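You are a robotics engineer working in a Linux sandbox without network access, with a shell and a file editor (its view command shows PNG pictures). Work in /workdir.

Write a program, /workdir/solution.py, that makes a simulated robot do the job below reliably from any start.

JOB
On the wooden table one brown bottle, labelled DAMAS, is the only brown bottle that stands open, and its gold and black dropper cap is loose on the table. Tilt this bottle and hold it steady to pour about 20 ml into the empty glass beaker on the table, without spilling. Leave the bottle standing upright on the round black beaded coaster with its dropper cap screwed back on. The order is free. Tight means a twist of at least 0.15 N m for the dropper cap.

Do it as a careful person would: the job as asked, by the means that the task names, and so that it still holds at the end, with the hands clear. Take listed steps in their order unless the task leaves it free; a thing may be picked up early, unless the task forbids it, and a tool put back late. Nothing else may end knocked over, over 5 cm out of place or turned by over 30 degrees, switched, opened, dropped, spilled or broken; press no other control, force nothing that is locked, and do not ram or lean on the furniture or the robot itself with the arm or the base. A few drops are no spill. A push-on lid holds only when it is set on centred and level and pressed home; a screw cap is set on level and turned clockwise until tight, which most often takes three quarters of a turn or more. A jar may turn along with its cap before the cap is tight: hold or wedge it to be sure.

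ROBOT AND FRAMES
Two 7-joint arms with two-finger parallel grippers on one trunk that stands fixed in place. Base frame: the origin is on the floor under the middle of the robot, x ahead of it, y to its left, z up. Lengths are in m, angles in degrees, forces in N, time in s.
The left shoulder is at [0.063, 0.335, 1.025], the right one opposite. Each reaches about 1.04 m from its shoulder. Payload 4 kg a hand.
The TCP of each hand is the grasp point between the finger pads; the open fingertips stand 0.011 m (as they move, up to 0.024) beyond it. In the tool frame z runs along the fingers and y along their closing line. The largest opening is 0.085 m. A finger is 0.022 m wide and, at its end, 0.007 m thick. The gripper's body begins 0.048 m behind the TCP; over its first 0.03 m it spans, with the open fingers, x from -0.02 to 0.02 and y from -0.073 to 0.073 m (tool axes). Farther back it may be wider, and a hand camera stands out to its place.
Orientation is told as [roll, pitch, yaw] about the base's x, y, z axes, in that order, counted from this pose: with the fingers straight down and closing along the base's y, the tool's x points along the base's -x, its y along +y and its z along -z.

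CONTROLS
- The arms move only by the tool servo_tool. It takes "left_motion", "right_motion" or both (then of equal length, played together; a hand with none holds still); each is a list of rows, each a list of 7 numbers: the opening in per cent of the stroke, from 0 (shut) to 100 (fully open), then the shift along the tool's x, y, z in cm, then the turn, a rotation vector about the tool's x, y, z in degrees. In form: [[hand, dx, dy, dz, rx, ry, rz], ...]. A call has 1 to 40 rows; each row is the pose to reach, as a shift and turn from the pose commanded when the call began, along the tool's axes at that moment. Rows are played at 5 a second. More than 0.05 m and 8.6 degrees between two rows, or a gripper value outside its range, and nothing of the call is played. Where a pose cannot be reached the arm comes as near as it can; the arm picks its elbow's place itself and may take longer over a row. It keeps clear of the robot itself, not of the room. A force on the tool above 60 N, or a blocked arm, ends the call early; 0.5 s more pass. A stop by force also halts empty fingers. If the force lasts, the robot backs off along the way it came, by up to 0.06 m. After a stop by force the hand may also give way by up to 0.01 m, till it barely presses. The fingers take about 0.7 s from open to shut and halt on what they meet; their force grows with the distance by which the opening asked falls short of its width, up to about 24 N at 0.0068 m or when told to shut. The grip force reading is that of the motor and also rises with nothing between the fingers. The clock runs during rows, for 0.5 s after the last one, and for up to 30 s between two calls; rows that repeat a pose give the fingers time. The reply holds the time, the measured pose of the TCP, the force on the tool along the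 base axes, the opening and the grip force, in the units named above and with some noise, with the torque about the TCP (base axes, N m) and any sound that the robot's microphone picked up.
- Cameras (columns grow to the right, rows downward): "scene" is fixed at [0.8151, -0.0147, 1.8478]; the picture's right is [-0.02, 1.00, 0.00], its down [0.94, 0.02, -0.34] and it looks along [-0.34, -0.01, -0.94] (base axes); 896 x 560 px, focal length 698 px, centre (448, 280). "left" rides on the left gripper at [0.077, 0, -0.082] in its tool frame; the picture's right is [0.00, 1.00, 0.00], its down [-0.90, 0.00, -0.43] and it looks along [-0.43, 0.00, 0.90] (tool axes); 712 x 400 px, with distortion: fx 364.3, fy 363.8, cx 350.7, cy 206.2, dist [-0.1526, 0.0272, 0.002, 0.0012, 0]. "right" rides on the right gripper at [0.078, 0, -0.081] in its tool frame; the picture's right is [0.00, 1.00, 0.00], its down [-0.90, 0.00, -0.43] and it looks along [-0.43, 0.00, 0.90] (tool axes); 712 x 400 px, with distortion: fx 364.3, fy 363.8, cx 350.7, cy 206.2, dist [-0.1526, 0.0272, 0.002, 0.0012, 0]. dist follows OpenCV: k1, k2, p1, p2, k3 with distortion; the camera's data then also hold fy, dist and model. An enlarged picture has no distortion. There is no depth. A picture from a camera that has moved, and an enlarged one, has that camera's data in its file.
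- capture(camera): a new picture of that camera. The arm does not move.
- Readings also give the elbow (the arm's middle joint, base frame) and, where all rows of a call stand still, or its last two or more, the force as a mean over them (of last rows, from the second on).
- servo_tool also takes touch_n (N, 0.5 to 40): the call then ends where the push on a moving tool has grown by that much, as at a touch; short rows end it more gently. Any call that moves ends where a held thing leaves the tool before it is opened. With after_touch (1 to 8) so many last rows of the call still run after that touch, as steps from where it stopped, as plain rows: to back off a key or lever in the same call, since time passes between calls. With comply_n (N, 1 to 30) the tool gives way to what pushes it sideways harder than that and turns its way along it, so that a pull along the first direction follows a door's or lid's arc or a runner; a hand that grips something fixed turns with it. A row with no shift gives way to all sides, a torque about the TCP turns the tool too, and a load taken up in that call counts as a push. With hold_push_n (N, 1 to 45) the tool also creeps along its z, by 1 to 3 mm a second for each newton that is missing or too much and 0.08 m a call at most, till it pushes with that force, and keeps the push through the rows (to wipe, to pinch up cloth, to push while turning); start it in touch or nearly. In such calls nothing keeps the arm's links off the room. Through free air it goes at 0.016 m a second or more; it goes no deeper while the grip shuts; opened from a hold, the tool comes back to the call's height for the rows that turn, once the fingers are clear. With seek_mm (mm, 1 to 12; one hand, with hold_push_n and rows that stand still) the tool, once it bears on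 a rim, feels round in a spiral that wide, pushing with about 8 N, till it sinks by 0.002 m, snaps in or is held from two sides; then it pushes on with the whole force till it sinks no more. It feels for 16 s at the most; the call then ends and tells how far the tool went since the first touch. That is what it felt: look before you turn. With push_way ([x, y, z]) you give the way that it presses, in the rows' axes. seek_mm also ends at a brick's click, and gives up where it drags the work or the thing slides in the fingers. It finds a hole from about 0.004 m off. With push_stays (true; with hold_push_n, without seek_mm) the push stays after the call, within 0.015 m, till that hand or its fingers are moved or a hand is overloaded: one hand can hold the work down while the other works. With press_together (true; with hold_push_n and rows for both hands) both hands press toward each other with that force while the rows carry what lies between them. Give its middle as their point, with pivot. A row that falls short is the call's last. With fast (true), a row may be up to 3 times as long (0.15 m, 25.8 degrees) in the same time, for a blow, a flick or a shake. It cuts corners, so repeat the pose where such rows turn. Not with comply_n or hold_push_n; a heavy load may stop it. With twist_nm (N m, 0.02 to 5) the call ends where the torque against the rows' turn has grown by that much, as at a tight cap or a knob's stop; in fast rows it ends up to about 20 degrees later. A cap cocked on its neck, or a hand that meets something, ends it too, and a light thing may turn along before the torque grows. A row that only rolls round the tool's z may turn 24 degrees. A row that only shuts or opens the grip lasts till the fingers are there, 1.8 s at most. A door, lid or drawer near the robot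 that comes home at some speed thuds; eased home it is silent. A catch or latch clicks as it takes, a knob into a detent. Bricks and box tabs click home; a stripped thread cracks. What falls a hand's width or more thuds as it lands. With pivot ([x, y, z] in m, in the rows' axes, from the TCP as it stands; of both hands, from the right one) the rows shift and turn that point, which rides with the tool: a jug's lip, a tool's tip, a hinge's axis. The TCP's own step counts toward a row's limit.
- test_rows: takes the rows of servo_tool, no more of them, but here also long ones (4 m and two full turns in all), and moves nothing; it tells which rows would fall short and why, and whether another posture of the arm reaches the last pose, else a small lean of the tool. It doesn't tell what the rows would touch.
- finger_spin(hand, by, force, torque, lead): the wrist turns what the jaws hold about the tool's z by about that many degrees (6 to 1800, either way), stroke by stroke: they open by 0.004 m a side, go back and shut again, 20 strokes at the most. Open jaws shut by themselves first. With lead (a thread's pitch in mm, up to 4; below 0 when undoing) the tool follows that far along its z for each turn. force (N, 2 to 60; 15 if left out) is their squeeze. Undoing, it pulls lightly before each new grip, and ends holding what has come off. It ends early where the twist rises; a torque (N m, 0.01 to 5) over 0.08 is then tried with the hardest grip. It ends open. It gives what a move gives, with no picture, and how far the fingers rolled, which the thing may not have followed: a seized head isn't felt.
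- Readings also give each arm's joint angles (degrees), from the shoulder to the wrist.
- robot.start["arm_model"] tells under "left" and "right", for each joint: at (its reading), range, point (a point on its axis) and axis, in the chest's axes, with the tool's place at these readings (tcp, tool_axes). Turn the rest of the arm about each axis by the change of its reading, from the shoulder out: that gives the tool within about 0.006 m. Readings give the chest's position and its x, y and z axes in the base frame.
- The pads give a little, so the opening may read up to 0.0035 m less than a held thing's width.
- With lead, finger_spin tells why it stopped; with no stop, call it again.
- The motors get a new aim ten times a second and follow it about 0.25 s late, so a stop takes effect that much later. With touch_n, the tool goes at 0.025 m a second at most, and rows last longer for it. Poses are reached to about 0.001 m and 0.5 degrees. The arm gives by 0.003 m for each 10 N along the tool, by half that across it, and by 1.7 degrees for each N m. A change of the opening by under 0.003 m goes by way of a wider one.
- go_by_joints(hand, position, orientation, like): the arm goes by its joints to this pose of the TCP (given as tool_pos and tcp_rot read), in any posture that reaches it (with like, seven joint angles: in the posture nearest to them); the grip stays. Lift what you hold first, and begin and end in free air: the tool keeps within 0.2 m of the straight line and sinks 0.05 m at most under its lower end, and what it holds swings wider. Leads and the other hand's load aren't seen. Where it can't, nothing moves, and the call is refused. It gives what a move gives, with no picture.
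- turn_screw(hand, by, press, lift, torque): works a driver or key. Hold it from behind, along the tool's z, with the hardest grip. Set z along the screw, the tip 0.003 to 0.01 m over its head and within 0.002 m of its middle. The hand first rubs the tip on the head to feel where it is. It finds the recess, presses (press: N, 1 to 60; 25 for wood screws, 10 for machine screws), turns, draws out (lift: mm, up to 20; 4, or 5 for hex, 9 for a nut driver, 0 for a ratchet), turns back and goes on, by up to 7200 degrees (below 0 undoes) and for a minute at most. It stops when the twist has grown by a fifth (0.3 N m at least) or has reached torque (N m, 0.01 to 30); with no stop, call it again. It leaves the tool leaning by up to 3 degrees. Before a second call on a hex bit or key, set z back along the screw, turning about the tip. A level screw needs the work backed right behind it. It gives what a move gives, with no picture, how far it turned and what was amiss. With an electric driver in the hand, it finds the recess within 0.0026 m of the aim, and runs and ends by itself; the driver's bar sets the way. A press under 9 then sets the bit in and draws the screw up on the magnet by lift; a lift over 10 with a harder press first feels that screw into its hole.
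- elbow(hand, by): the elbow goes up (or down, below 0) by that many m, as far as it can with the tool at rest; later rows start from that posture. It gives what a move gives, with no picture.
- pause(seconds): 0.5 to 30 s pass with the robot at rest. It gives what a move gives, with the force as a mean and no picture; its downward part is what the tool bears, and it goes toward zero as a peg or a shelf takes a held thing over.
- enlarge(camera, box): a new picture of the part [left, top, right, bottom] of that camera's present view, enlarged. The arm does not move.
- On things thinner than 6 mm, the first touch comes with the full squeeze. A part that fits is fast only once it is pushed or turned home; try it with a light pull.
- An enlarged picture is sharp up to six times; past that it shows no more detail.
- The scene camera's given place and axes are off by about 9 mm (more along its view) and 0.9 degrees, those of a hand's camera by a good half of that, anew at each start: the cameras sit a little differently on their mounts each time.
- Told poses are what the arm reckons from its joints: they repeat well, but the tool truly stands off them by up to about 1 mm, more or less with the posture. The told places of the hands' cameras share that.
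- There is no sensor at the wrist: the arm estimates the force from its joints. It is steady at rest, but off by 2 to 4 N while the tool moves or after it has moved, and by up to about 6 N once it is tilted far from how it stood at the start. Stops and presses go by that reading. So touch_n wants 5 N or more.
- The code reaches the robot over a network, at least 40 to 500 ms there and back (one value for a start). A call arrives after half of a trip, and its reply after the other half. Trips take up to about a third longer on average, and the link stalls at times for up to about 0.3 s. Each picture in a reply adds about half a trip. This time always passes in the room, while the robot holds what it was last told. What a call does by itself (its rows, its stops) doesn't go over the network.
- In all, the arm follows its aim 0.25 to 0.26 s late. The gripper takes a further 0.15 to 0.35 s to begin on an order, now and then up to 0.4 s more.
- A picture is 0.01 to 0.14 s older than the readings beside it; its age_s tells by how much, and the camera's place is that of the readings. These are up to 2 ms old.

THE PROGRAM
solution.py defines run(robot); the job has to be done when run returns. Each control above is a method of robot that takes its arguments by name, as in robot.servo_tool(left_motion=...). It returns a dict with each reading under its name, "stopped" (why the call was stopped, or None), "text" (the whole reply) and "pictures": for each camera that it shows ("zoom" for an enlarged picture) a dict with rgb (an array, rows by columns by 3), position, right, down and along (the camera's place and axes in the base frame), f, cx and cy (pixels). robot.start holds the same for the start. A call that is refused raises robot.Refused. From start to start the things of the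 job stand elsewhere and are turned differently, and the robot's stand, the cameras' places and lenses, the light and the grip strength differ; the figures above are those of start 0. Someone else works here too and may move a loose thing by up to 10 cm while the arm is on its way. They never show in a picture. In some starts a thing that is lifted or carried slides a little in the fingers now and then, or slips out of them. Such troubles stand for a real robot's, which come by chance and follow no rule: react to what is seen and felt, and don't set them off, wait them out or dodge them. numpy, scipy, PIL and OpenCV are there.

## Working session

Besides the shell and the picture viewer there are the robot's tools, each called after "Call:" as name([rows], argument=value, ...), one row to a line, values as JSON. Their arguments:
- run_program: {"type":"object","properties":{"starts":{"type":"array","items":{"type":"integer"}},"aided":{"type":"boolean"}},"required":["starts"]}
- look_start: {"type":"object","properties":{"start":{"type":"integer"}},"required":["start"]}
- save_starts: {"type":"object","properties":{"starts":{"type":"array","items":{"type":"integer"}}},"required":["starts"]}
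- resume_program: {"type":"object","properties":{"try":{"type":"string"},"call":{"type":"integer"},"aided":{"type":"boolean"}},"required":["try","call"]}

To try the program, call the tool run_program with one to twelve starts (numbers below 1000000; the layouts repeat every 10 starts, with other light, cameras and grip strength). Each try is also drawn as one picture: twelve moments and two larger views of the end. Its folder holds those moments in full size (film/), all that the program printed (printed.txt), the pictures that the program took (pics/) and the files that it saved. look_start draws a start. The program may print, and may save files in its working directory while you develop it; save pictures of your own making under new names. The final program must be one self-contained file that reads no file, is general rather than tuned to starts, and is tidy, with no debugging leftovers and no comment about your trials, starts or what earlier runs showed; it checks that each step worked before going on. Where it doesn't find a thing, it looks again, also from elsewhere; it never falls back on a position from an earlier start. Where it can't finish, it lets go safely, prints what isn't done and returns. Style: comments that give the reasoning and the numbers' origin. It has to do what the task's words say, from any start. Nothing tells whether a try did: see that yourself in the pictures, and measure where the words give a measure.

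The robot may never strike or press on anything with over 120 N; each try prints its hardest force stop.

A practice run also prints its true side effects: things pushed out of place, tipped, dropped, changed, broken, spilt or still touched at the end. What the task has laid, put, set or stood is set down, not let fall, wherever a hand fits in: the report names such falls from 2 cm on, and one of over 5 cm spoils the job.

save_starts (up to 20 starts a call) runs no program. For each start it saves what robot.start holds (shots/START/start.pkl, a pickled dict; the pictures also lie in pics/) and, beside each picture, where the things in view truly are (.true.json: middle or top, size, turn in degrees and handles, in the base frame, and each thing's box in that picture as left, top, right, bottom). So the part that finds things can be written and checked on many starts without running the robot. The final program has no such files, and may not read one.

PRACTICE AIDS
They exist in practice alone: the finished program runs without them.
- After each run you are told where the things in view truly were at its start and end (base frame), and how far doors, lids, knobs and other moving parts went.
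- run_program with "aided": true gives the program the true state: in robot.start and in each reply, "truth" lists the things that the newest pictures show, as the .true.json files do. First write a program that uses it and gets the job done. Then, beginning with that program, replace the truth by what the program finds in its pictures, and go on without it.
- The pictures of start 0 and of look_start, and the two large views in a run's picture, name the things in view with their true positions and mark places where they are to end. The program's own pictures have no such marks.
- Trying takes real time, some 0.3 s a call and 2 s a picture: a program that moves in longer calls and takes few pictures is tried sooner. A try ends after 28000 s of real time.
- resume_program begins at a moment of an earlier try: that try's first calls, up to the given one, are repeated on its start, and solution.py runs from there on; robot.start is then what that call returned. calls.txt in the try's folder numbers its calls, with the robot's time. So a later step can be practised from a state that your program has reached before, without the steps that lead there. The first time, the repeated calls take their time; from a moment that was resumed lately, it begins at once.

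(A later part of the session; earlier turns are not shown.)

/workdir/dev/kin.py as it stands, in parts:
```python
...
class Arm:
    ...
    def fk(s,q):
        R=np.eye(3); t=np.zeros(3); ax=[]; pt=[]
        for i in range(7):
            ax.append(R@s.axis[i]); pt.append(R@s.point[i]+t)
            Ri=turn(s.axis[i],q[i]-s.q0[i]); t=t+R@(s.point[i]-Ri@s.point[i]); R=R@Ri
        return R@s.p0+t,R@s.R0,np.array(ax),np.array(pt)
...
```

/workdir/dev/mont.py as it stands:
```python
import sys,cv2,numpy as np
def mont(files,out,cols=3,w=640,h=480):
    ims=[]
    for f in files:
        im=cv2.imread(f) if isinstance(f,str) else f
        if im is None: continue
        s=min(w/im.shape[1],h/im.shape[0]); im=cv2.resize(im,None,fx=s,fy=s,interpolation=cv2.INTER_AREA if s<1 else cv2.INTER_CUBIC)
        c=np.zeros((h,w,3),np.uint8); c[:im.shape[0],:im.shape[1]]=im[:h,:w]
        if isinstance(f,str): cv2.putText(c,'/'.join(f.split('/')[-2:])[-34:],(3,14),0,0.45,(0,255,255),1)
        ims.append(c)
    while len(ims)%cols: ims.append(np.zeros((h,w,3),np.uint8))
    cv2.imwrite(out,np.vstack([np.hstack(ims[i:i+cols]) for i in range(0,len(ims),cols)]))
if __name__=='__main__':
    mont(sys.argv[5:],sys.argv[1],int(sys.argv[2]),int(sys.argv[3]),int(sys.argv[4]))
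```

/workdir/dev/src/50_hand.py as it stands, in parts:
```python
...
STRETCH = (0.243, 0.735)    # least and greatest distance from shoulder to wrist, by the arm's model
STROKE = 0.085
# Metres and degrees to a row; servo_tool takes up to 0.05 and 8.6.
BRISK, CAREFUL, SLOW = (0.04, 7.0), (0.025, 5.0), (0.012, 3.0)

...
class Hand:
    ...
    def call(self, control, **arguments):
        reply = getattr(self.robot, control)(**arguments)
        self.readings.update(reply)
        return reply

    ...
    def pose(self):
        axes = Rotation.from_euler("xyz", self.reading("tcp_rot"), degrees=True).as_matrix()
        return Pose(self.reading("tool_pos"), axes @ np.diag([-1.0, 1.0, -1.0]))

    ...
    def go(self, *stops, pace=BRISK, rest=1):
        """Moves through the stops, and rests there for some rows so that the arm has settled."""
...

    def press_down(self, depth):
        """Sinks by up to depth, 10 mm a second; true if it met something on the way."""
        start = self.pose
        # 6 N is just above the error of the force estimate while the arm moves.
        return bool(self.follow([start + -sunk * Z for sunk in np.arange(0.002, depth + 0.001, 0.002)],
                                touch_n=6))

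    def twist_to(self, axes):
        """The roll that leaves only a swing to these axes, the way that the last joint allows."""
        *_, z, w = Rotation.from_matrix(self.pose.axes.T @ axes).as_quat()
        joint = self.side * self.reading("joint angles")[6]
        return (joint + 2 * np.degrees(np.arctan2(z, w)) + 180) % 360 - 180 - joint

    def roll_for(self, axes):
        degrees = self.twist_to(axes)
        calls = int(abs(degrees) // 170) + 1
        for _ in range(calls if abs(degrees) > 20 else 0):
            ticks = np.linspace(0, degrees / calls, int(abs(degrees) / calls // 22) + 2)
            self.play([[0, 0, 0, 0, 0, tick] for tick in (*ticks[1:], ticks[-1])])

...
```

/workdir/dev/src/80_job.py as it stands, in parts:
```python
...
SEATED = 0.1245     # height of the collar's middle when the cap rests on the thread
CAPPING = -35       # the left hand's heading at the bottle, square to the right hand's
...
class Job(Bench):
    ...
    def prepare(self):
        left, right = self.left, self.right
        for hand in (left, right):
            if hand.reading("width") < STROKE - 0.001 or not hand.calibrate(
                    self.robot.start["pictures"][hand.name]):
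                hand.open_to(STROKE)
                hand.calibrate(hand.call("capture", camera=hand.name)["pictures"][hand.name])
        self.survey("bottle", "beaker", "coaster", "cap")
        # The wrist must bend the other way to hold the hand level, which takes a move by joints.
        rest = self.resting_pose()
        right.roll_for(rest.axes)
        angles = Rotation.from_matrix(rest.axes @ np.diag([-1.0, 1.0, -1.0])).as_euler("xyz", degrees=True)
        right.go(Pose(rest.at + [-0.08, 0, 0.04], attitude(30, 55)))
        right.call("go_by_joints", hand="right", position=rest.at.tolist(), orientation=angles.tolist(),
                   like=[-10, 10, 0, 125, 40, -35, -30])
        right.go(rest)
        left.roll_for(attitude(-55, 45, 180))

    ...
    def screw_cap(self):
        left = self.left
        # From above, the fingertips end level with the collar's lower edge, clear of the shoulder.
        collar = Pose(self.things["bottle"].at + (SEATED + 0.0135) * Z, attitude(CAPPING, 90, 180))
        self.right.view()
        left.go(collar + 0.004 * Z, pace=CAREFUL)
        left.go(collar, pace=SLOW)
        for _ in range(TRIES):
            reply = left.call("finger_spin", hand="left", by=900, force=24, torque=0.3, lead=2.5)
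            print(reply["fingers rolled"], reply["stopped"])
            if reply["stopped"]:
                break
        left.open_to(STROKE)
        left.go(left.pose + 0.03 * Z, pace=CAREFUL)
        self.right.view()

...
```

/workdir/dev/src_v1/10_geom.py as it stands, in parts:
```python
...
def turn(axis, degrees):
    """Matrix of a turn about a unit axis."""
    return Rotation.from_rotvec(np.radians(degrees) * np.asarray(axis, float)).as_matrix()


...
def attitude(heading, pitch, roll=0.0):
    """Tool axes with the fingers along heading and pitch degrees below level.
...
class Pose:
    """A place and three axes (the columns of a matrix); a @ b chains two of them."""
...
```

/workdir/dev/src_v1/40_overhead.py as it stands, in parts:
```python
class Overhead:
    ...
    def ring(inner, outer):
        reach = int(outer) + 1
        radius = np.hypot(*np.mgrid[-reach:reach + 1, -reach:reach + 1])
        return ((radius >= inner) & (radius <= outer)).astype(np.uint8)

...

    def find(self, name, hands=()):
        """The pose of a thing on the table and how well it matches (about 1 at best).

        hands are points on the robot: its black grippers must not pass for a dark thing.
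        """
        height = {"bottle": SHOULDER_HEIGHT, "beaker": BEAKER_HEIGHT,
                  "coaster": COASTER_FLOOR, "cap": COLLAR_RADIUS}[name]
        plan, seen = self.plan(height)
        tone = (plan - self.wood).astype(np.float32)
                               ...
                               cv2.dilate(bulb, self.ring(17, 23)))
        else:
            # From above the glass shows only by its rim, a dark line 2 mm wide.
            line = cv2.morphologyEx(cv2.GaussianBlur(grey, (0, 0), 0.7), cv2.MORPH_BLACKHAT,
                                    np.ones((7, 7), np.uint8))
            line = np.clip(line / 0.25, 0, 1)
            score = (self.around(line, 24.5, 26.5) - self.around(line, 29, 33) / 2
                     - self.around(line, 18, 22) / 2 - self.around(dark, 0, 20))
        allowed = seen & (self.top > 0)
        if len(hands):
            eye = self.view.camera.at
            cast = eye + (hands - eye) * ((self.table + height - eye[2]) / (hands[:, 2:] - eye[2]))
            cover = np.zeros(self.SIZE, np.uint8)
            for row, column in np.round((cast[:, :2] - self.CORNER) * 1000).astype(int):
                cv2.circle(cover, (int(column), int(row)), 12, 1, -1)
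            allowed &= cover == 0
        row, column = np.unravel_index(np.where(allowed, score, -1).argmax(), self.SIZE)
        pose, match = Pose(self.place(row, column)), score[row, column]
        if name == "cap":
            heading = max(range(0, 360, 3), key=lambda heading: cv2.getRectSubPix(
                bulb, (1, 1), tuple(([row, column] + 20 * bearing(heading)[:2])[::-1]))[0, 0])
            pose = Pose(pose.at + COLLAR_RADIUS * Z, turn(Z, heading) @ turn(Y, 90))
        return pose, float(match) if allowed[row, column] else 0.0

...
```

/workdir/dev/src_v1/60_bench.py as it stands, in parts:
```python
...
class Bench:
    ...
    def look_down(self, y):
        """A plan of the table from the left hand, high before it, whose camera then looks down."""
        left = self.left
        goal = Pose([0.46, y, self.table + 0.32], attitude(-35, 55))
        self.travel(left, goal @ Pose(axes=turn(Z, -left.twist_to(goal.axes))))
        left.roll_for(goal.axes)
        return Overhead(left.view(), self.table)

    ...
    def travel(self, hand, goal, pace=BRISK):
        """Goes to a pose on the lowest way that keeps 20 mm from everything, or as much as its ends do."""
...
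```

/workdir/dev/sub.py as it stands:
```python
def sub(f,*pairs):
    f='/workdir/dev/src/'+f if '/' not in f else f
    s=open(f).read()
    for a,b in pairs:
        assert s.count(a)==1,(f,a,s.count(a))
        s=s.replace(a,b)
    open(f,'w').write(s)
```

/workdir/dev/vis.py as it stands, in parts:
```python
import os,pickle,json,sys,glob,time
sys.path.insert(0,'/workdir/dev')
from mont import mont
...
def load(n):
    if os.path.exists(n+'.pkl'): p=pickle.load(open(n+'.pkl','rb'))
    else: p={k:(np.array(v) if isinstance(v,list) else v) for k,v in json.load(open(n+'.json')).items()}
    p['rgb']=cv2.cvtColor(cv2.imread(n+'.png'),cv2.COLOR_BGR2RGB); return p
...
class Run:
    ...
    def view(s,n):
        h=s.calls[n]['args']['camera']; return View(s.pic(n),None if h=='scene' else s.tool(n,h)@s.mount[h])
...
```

View /tmp/w/a.png

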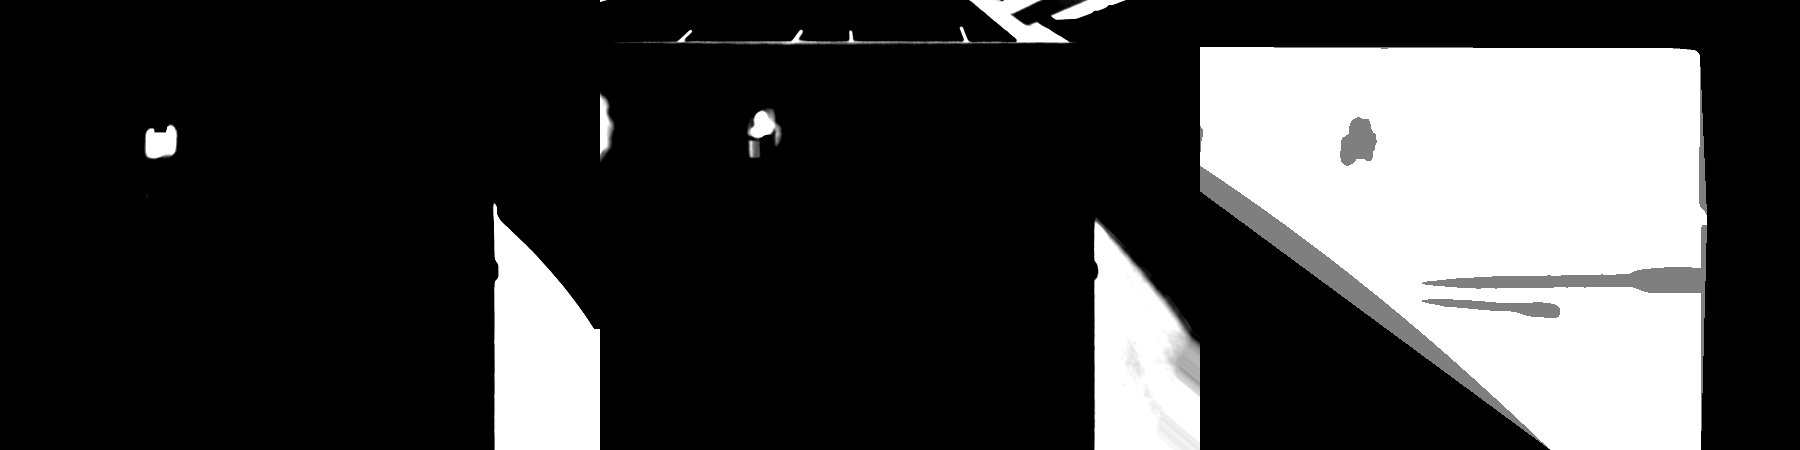

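```bash
cd /workdir; cat dev/kin.py; cat > /tmp/w/e.py <<'E'
import sys,re; sys.path.insert(0,'/workdir/dev')
from sub import sub
sub('40_overhead.py',('''        allowed = seen & (self.top > 0)
        if len(hands):
            eye = self.view.camera.at
            cast = eye + (hands - eye) * ((self.table + height - eye[2]) / (hands[:, 2:] - eye[2]))
            cover = np.zeros(self.SIZE, np.uint8)
            for row, column in np.round((cast[:, :2] - self.CORNER) * 1000).astype(int):
                cv2.circle(cover, (int(column), int(row)), 12, 1, -1)
            allowed &= cover == 0
''','''        eye, free = self.view.camera.at, self.top.copy()
        rays = hands[hands[:, 2] < eye[2] - 0.02] - eye
        cast = eye + rays * (self.table + height - eye[2]) / rays[:, 2:]
        for row, column in np.round((cast[:, :2] - self.CORNER) * 1000).astype(int):
            free[max(row, 0):max(row + 1, 0), max(column, 0):max(column + 1, 0)] = 0
        allowed = seen & (cv2.erode(free, self.ring(0, 12)) > 0)
'''),('def find(self, name, hands=()):','def find(self, name, hands):'))
E
python3 /tmp/w/e.py
cat > /tmp/w/g.py <<'E'
exec(open('/workdir/dev/vis.py').read())
import kin
st=pickle.load(open('/workdir/shots/4/start.pkl','rb')); A=kin.Arm(st,'left')
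from scipy.optimize import least_squares
def solve(P,q0,j3):
    def f(x):
        q=np.insert(x,2,j3); p,R=A.fk(q)[:2]
        return np.r_[(p-P.at)*5,Rotation.from_matrix(R@P.axes.T).as_rotvec()]
    r=least_squares(f,np.delete(q0,2)); return np.insert(r.x,2,j3),r.cost
for x in (0.60,0.64,0.67):
  for roll in (180,):
    P=Pose([x,0.25,1.078],attitude(-35,90,roll)); q=np.array([163,-64,70,49,82,118,175.])
    for j3 in (70,90,110,130,150,170):
        q,c=solve(P,q,j3); print(x,roll,q.round(),'%.0e'%c)
E
python3 /tmp/w/g.py
```

```text
import numpy as np
from scipy.spatial.transform import Rotation as Rot
DOWN=np.diag([-1.,1.,-1.])
def rot_from_rpy(rpy): return Rot.from_euler('xyz',rpy,degrees=True).as_matrix()@DOWN
def rpy_from_rot(R):
    import warnings
    with warnings.catch_warnings():
        warnings.simplefilter('ignore')
        return Rot.from_matrix(R@DOWN).as_euler('xyz',degrees=True)
def turn(axis,deg):
    a=np.asarray(axis,float); a=a/np.linalg.norm(a); t=np.radians(deg)
    K=np.array([[0,-a[2],a[1]],[a[2],0,-a[0]],[-a[1],a[0],0]])
    return np.eye(3)+np.sin(t)*K+(1-np.cos(t))*K@K
class Arm:
    def __init__(s,start,hand):
        m=start['arm_model'][hand]; C=np.array(start['chest axes']).T; c=np.array(start['chest position'])
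        s.axis=np.array(m['axis'])@C.T; s.axis/=np.linalg.norm(s.axis,axis=1)[:,None]
        s.point=np.array(m['point'])@C.T+c; s.q0=np.array(m['at']); s.range=np.array(m['range'])
        s.p0=C@np.array(m['tcp'])+c; s.R0=Rot.from_matrix(C@np.array(m['tool_axes']).T).as_matrix()
    def fk(s,q):
        R=np.eye(3); t=np.zeros(3); ax=[]; pt=[]
        for i in range(7):
            ax.append(R@s.axis[i]); pt.append(R@s.point[i]+t)
            Ri=turn(s.axis[i],q[i]-s.q0[i]); t=t+R@(s.point[i]-Ri@s.point[i]); R=R@Ri
        return R@s.p0+t,R@s.R0,np.array(ax),np.array(pt)
    def ik(s,p,R,q,n=60,margin=4):
        q=np.array(q,float); lo=s.range[:,0]+margin; hi=s.range[:,1]-margin
        for k in range(n):
            pp,RR,ax,pt=s.fk(q)
            e=np.r_[p-pp,0.3*Rot.from_matrix(R@RR.T).as_rotvec()]
            if np.linalg.norm(e)<3e-4: return q,True
            J=np.vstack([np.cross(ax,pp-pt).T,0.3*ax.T])
            free=np.ones(7)
            for _ in range(2):
                Jf=J*free
                d=np.degrees(Jf.T@np.linalg.solve(Jf@Jf.T+2e-4*np.eye(6),e))
                hit=((q<=lo)&(d<0))|((q>=hi)&(d>0))
                if not hit.any(): break
                free[hit]=0
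            d*=min(1,15/np.abs(d).max())
            q=np.clip(q+d,lo,hi)
        return q,False
def level(yaw,pitch=0):
    "tool pointing along heading yaw, pitched down, camera on top"
    z=np.array([np.cos(np.radians(pitch)),0,-np.sin(np.radians(pitch))]); y=np.array([0,-1.,0]); x=np.cross(y,z)
    return turn([0,0,1],yaw)@np.column_stack([x,y,z])
0.6 180 [161. -63.  70.  56.  76. 121. 169.] 6e-19
0.6 180 [158. -54.  90.  56.  59. 109. 175.] 3e-24
0.6 180 [160. -46. 110.  56.  43. 101. 183.] 4e-24
0.6 180 [165. -39. 130.  56.  29.  96. 191.] 7e-24
0.6 180 [172. -35. 150.  55.  17.  93. 198.] 8e-24
0.6 180 [181. -34. 170.  55.   5.  92. 206.] 8e-24
0.64 180 [167. -64.  70.  43.  85. 122. 179.] 1e-19
0.64 180 [165. -57.  90.  43.  66. 113. 182.] 1e-23
0.64 180 [166. -51. 110.  43.  49. 106. 187.] 3e-23
0.64 180 [170. -46. 130.  43.  34. 101. 193.] 6e-23
0.64 180 [175. -42. 150.  42.  20.  99. 200.] 1e-22
0.64 180 [182. -41. 170.  42.   7.  98. 206.] 1e-22
0.67 180 [173. -64.  70.  29.  94. 122. 189.] 2e-21
0.67 180 [172. -60.  90.  29.  74. 116. 190.] 4e-22
0.67 180 [172. -55. 110.  29.  56. 111. 193.] 6e-22
0.67 180 [175. -52. 130.  29.  39. 107. 197.] 2e-21
0.67 180 [178. -49. 150.  29.  23. 105. 202.] 4e-21
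0.67 180 [183. -48. 170.  28.   8. 104. 207.] 6e-21
```

```bash
cd /workdir; cat > /tmp/w/g.py <<'E'
exec(open('/workdir/dev/vis.py').read())
for s in (14,15):
  r=Run(f'012_start{s}')
  for n in range(0,55 if s==14 else 100):
    c=r.calls[n]['rep']
    if 'left_joint angles' in c and (n==0 or r.calls[n]['args'].get('left_motion')): print(s,n,round(c['time_s']),np.round(c['left_joint angles']),c['left_tool_pos'],np.round(c['left_tcp_rot']),np.round(c['left_elbow'],2))
  for n in range(0,8):
    c=r.calls[n]['rep']
    if 'left_joint angles' in c: print('R',n,r.calls[n]['name'],round(c['time_s']),np.round(c['right_joint angles']),c['right_tool_pos'],np.round(c['right_tcp_rot']),np.round(c['right_elbow'],2))
for i in range(20):
    st=pickle.load(open(f'/workdir/shots/{i}/start.pkl','rb')); print(i,np.round(st['left_joint angles']),st['left_tool_pos'],st['left_tcp_rot'],np.round(st['right_joint angles']),st['right_tool_pos'],st['right_tcp_rot'])
E
python3 /tmp/w/g.py
```

```text
14 0 0 [ 27.   4.  -3.  64.   0. 112. 150.] [0.3352, 0.171, 1.254] [0. 0. 0.] [0.09 0.32 1.44]
14 6 17 [ 31.   3.   2.  64.  -0. 112.  -2.] [0.335, 0.1713, 1.2543] [  0.   0. 153.] [0.09 0.32 1.45]
14 7 20 [  93.    6.   74.   66.   -6.  113. -146.] [0.3355, 0.171, 1.254] [  0.   0. -55.] [0.07 0.28 1.44]
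14 19 41 [ 28.  47.  48.  64. -78.  70. -99.] [0.7653, 0.0833, 1.0452] [  0. -45. -55.] [0.34 0.19 1.31]
14 36 62 [  53.  -14.   47.   85.   -8.   73. -134.] [0.4585, 0.279, 1.2586] [ 11. -34. -54.] [0.01 0.41 1.43]
14 37 65 [112. -44.  43.  85.  48.  91. -18.] [0.4589, 0.2791, 1.2578] [ -0.  35. 145.] [0.17 0.6  1.33]
14 48 84 [112. -44.  43.  85.  48.  91. -18.] [0.4587, 0.2793, 1.2579] [ -0.  35. 145.] [0.17 0.6  1.33]
14 49 85 [ 86. -28.  53.  86.  20.  76. -42.] [0.4586, 0.2792, 1.258] [  28.   23. -161.] [0.06 0.52 1.4 ]
14 50 88 [138. -36. 124.  86.  65.  47. -58.] [0.7205, 0.4723, 1.0506] [   0.   40. -156.] [0.25 0.48 1.37]
14 52 92 [158. -25. 117. 103.  66.  47. -73.] [0.609, 0.1597, 1.051] [ -0.  40. 180.] [0.22 0.38 1.41]
14 54 95 [164. -32. 124. 102.  76.  43. -79.] [0.6503, 0.1597, 1.0021] [   0.   40. -180.] [0.28 0.38 1.38]
R 0 start 0 [ 32.   7.  -2.  66.   0. 107. 146.] [0.3505, -0.135, 1.2244] [-0.  0.  0.] [ 0.1  -0.31  1.44]
R 2 servo_tool 4 [ 65.   7.  38.  67.  -4. 107.   1.] [0.3504, -0.135, 1.224] [   0.   -0. -150.] [ 0.09 -0.28  1.44]
R 3 servo_tool 7 [58. -4. 40. 92. -5. 57. 13.] [0.4997, -0.16, 1.2006] [  -0.   35. -150.] [ 0.05 -0.36  1.45]
R 4 go_by_joints 12 [  4.   3.  -1. 128.  48. -34. -35.] [0.5802, -0.1604, 1.1598] [   1.   75. -149.] [ 0.08 -0.33  1.44]
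R 5 servo_tool 14 [  3.   3.  -1. 127.  49. -33. -37.] [0.5803, -0.1602, 1.1601] [  -0.   75. -150.] [ 0.08 -0.33  1.44]
R 6 servo_tool 17 [  3.   3.  -1. 127.  49. -33. -37.] [0.5803, -0.1602, 1.16] [  -0.   75. -150.] [ 0.08 -0.33  1.44]
R 7 servo_tool 20 [  3.   3.  -1. 127.  49. -34. -37.] [0.5803, -0.1602, 1.1599] [  -0.   75. -150.] [ 0.08 -0.33  1.44]
15 0 0 [ -20.    7.   31.   67.   -4.  107. -130.] [0.3071, 0.5774, 1.2238] [-0.  0. -0.] [0.11 0.35 1.44]
15 6 15 [-50.   7.  -6.  66.   0. 107. -80.] [0.3068, 0.5774, 1.2242] [  0.  -0. -55.] [0.09 0.37 1.44]
15 49 78 [  25.   27.  -19.   91.   -7.   20. -158.] [0.549, -0.1307, 1.0433] [  0. -45. -55.] [0.23 0.26 1.4 ]
15 50 79 [  24.   27.  -20.   91.   -8.   20. -158.] [0.5477, -0.1312, 1.0457] [  0. -45. -55.] [0.23 0.26 1.4 ]
15 53 80 [  22.   27.  -22.   91.   -8.   20. -155.] [0.5567, -0.1239, 1.0464] [ -0. -45. -55.] [0.24 0.26 1.4 ]
15 84 116 [ -15.   -7.   -2.   84.  -26.   79. -118.] [0.4583, 0.2791, 1.2602] [ 10. -34. -54.] [0.01 0.32 1.44]
15 85 119 [ 87. -28.  54.  85.  20.  76.   7.] [0.4593, 0.279, 1.2606] [ -0.  35. 145.] [0.06 0.52 1.4 ]
15 96 140 [ 87. -28.  54.  85.  20.  76.   7.] [0.4592, 0.2789, 1.2605] [ -0.  35. 145.] [0.06 0.52 1.4 ]
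15 97 143 [164. -17. 125. 108.  50.  31. -52.] [0.559, 0.081, 1.0506] [  0.  40. 162.] [0.18 0.35 1.43]
15 99 146 [175. -38. 115. 100.  82.  61. -92.] [0.6016, 0.0613, 1.0012] [   0.   40. -180.] [0.32 0.34 1.36]
R 0 start 0 [ 35.   9.  -1.  64.   0. 107. 145.] [0.3565, -0.1197, 1.2238] [-0.  0.  0.] [ 0.12 -0.3   1.44]
R 2 servo_tool 4 [ 59.   9.  30.  65.  -5. 107.  -0.] [0.3564, -0.1195, 1.224] [  -0.    0. -150.] [ 0.1  -0.28  1.44]
R 3 servo_tool 7 [52. -4. 33. 91. -5. 58. 14.] [0.5, -0.161, 1.2003] [   0.   35. -150.] [ 0.05 -0.35  1.44]
R 4 go_by_joints 12 [  2.   3.  -2. 127.  48. -34. -35.] [0.5803, -0.1596, 1.1597] [   0.   75. -150.] [ 0.08 -0.34  1.44]
R 5 servo_tool 13 [  2.   3.  -2. 128.  48. -34. -36.] [0.5793, -0.1607, 1.1604] [   0.   75. -150.] [ 0.08 -0.33  1.44]
R 6 servo_tool 15 [  2.   3.  -2. 128.  48. -34. -36.] [0.5794, -0.1606, 1.1601] [   0.   75. -150.] [ 0.08 -0.33  1.44]
R 7 servo_tool 16 [  2.   3.  -2. 128.  48. -34. -36.] [0.5793, -0.1606, 1.1603] [   0.   75. -150.] [ 0.08 -0.33  1.44]
0 [ 30.   0.   2.  74.   0. 106. 152.] [0.3276, 0.1851, 1.224] [0.0, 0.0, 0.0] [ 32.  10.  -6.  62.   1. 107. 143.] [0.3602, -0.1088, 1.2242] [0.0, 0.0, 0.0]
1 [ 31.   3.   0.  71.   0. 106. 150.] [0.3381, 0.1655, 1.2239] [0.0, 0.0, 0.0] [ 34.  12.  -4.  60.   1. 108. 142.] [0.3636, -0.0959, 1.2235] [0.0, 0.1, -0.1]
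2 [ 50.  -1.  22.  75.   0. 106. 152.] [0.3241, 0.1908, 1.2246] [-0.2, -0.1, -0.1] [ 35.   9.   0.  64.   0. 107. 145.] [0.357, -0.1191, 1.2244] [0.0, -0.1, 0.0]
3 [ 27.   2.  -1.  66.   0. 113. 152.] [0.3271, 0.1865, 1.2568] [0.0, 0.0, 0.0] [ 29.   2.  -1.  72.   0. 106. 150.] [0.3346, -0.1715, 1.2239] [0.1, 0.0, 0.0]
4 [ 30.   3.  -1.  71.   0. 106. 150.] [0.338, 0.165, 1.2237] [0.0, 0.0, 0.0] [ 34.  12.  -5.  60.   1. 108. 142.] [0.3635, -0.0956, 1.2239] [0.0, 0.0, 0.0]
5 [ -36.    6.   11.   67.   -1.  107. -133.] [0.3073, 0.578, 1.2242] [0.0, 0.0, 0.0] [ 30.   2.   0.  71.   0. 106. 150.] [0.3362, -0.1685, 1.2242] [0.0, 0.0, 0.0]
6 [ 34.   3.   4.  71.  -0. 106. 150.] [0.3382, 0.1648, 1.2239] [-0.1, 0.0, 0.0] [ 30.   5.  -3.  69.   0. 106. 148.] [0.3444, -0.1516, 1.224] [0.0, 0.0, 0.0]
7 [ 29.   1.   0.  72.  -0. 106. 151.] [0.3315, 0.177, 1.2239] [-0.1, 0.1, 0.0] [ 30.   7.  -4.  66.   0. 107. 146.] [0.3512, -0.1369, 1.2242] [0.0, -0.1, -0.1]
8 [ 29.   4.  -2.  70.   0. 106. 149.] [0.3399, 0.161, 1.2242] [0.0, -0.1, -0.1] [ 29.   5.  -2.  63.   0. 112. 149.] [0.3399, -0.1612, 1.2535] [0.0, 0.0, -0.1]
9 [ 29.   3.  -2.  71.   0. 106. 149.] [0.3384, 0.1641, 1.224] [0.0, 0.0, 0.0] [ 31.  11.  -7.  56.   1. 114. 143.] [0.3566, -0.1171, 1.2541] [0.0, 0.1, 0.1]
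10 [ 28.   7.  -7.  67.   1. 107. 146.] [0.3502, 0.1376, 1.224] [0.1, 0.0, 0.0] [ 30.   6.  -2.  61.   0. 113. 148.] [0.3416, -0.1567, 1.2584] [0.0, 0.0, 0.1]
11 [ 28.   2.  -1.  72.   0. 106. 151.] [0.3328, 0.1759, 1.2239] [0.1, 0.0, 0.0] [ 34.  12.  -4.  61.   1. 108. 142.] [0.3636, -0.0968, 1.2238] [0.1, 0.0, -0.2]
12 [ 33.   3.   3.  70.  -0. 106. 149.] [0.3397, 0.1626, 1.2235] [0.1, 0.1, 0.1] [ 31.   8.  -5.  64.   1. 107. 144.] [0.3558, -0.1217, 1.2237] [0.0, 0.0, 0.1]
13 [ 37.   0.   8.  74.  -0. 106. 152.] [0.3283, 0.1832, 1.2239] [-0.1, 0.0, 0.0] [ 31.   8.  -5.  64.   1. 107. 144.] [0.3557, -0.1225, 1.2236] [0.1, 0.1, -0.1]
14 [ 27.   4.  -3.  64.   0. 112. 150.] [0.3352, 0.171, 1.254] [0.0, 0.0, 0.0] [ 32.   7.  -2.  66.   0. 107. 146.] [0.3505, -0.135, 1.2244] [-0.2, 0.0, 0.1]
15 [ -20.    7.   31.   67.   -4.  107. -130.] [0.3071, 0.5774, 1.2238] [-0.1, 0.0, -0.1] [ 35.   9.  -1.  64.   0. 107. 145.] [0.3565, -0.1197, 1.2238] [-0.1, 0.0, 0.0]
16 [ 29.   2.   0.  67.   0. 111. 151.] [0.3315, 0.1782, 1.2475] [0.0, 0.0, 0.0] [ 34.  10.  -2.  63.   0. 107. 143.] [0.36, -0.1095, 1.2239] [0.0, 0.0, -0.1]
17 [ 28.   4.  -3.  70.   0. 106. 149.] [0.34, 0.1596, 1.2246] [-0.1, -0.1, -0.1] [ 30.   5.  -2.  68.   0. 107. 147.] [0.3462, -0.1466, 1.2237] [-0.1, 0.1, 0.1]
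18 [ 32.   8.  -4.  65.   0. 107. 145.] [0.3546, 0.125, 1.2239] [0.0, 0.0, -0.1] [ 28.   2.  -2.  72.   0. 106. 150.] [0.3351, -0.1712, 1.2241] [0.0, 0.0, -0.1]
19 [ 27.   7.  -8.  66.   1. 107. 145.] [0.3504, 0.1363, 1.2237] [0.0, 0.0, 0.0] [ 30.   8.  -5.  66.   1. 107. 145.] [0.3528, -0.1309, 1.2239] [0.0, 0.0, 0.0]
```

```bash
cd /workdir; cat > /tmp/w/g.py <<'E'
exec(open('/workdir/dev/vis.py').read())
import kin
st=pickle.load(open('/workdir/shots/4/start.pkl','rb')); A=kin.Arm(st,'left')
from scipy.optimize import least_squares
def solve(P,q0,j3):
    def f(x):
        q=np.insert(x,2,j3); p,R=A.fk(q)[:2]
        return np.r_[(p-P.at)*5,Rotation.from_matrix(R@P.axes.T).as_rotvec()]
    r=least_squares(f,np.delete(q0,2)); return np.insert(r.x,2,j3),r.cost
for P in (Pose([0.50,0.28,1.26],attitude(-25,48)),Pose([0.50,0.12,1.26],attitude(-25,48)),Pose([0.679,0.16,0.968],attitude(0,50)),Pose([0.556,0.31,1.2],attitude(-35,40))):
    q=np.array([-68,44,-137,85,48,91,-18.]); print()
    for j3 in (-150,-137,-120,-100,-80,-60,-40):
        q,c=solve(P,q,j3); print(q.round(),'%.0e'%c,A.fk(q)[3][3].round(2))
E
python3 /tmp/w/g.py
```

```text
[ -40.   58. -150.   88.   81.  112.  -40.] 2e-27 [0.32 0.57 1.25]
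[ -58.   49. -137.   88.   65.   91.  -32.] 2e-22 [0.21 0.6  1.31]
[ -93.   24. -120.   87.   21.   62.    1.] 4e-21 [0.04 0.5  1.41]
[ -99.    8. -100.   80.  -12.   69.   29.] 6e-03 [0.04 0.38 1.44]
[-99.  -5. -80.  79. -33.  77.  45.] 7e-03 [0.06 0.29 1.44]
[-99. -18. -60.  85. -52.  83.  59.] 6e-04 [0.07 0.19 1.42]
[-60.  -9. -40.  88. -36.  70.  48.] 1e-24 [0.02 0.27 1.44]

[  -3.   60. -150.   85.  105.  130.  -53.] 3e-14 [0.42 0.36 1.24]
[ -17.   52. -137.   85.   87.  110.  -54.] 6e-23 [0.37 0.44 1.29]
[ -39.   35. -120.   84.   63.   82.  -45.] 2e-16 [0.24 0.49 1.37]
[ -64.    8. -100.   81.   15.   60.  -11.] 7e-04 [0.07 0.38 1.44]
[-64.  -5. -80.  81. -11.  61.   9.] 1e-03 [0.03 0.3  1.44]
[-46.  -7. -60.  85. -14.  58.  11.] 1e-24 [0.01 0.3  1.44]
[-19.  -4. -40.  85.  -6.  57.   5.] 1e-13 [0.02 0.32 1.44]

[   5.  103. -150.   98.  161.  130.  -41.] 1e-14 [0.47 0.31 0.93]
[  -3.   98. -137.   97.  145.  124.  -54.] 1e-13 [0.48 0.37 0.97]
[ -12.   88. -120.   97.  127.  111.  -68.] 1e-23 [0.47 0.43 1.05]
[ -18.   72. -100.   97.  110.   90.  -78.] 3e-22 [0.43 0.47 1.16]
[-19.  56. -80.  97.  97.  69. -83.] 1e-21 [0.38 0.45 1.27]
[-14.  43. -60.  97.  86.  51. -83.] 2e-21 [0.33 0.41 1.34]
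[ -4.  35. -40.  97.  74.  37. -80.] 8e-22 [0.3  0.35 1.37]

[ -45.   74. -150.   96.   86.  100.  -25.] 4e-17 [0.33 0.63 1.15]
[ -58.   66. -137.   96.   74.   83.  -21.] 2e-14 [0.25 0.66 1.2 ]
[ -72.   52. -120.   95.   52.   60.   -7.] 9e-23 [0.14 0.65 1.29]
[ -87.   29. -100.   95.    7.   44.   30.] 4e-22 [0.06 0.53 1.39]
[-89.  12. -80.  95. -30.  50.  61.] 4e-18 [0.05 0.41 1.44]
[-76.   6. -60.  96. -41.  55.  69.] 8e-18 [0.06 0.37 1.44]
[-59.   3. -40.  96. -45.  57.  72.] 1e-18 [0.07 0.35 1.44]
```

```bash
cd /workdir; cat > /tmp/w/e.py <<'E'
import sys,re; sys.path.insert(0,'/workdir/dev')
from sub import sub
sub('50_hand.py',('''    def press_down(self, depth):''','''    def change_posture(self, pose, joints):
        """Goes to a pose in free air, in the posture nearest to these joint angles."""
        angles = Rotation.from_matrix(pose.axes @ UPENDED).as_euler("xyz", degrees=True)
        try:
            self.call("go_by_joints", hand=self.name, position=pose.at.tolist(),
                      orientation=angles.tolist(), like=joints)
        except self.robot.Refused as error:
            print("refused", error)
            self.roll_for(pose.axes)
        self.go(pose)

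    def press_down(self, depth):'''),
('axes @ np.diag([-1.0, 1.0, -1.0]))','axes @ UPENDED)'),
('STROKE = 0.085\n','STROKE = 0.085\nUPENDED = np.diag([-1.0, 1.0, -1.0])    # the tool\'s axes at a roll, pitch and yaw of 0\n'))
sub('60_bench.py',('''        goal = Pose([0.46, y, self.table + 0.32], attitude(-35, 55))
        self.travel(left, goal @ Pose(axes=turn(Z, -left.twist_to(goal.axes))))
        left.roll_for(goal.axes)
''','''        goal = Pose([0.50, y, self.table + 0.32], attitude(-25, 48))
        self.travel(left, goal @ Pose(axes=turn(Z, -left.twist_to(goal.axes))))
        left.change_posture(goal, [-65, 45, -134, 88, 58, 85, -28])
'''))
sub('80_job.py',('''        angles = Rotation.from_matrix(rest.axes @ np.diag([-1.0, 1.0, -1.0])).as_euler("xyz", degrees=True)
''',''),('''        right.call("go_by_joints", hand="right", position=rest.at.tolist(), orientation=angles.tolist(),
                   like=[-10, 10, 0, 125, 40, -35, -30])
        right.go(rest)
''','''        right.change_posture(rest, [0, 5, 0, 127, 48, -34, -35])
'''),
('''        collar = Pose(self.things["bottle"].at + (SEATED + 0.0135) * Z, attitude(CAPPING, 90, 180))
        self.right.view()
        left.go(collar + 0.004 * Z, pace=CAREFUL)
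''','''        collar = Pose(self.things["bottle"].at + (SEATED + 0.0135) * Z, attitude(CAPPING, 90, 110))
        self.right.view()
        left.go(Pose(collar.at + 0.004 * Z, attitude(CAPPING, 72, 180)), collar + 0.004 * Z, pace=CAREFUL)
        left.view()
'''))
E
python3 /tmp/w/e.py; python3 dev/build.py assist
```

```text
1176 lines
```

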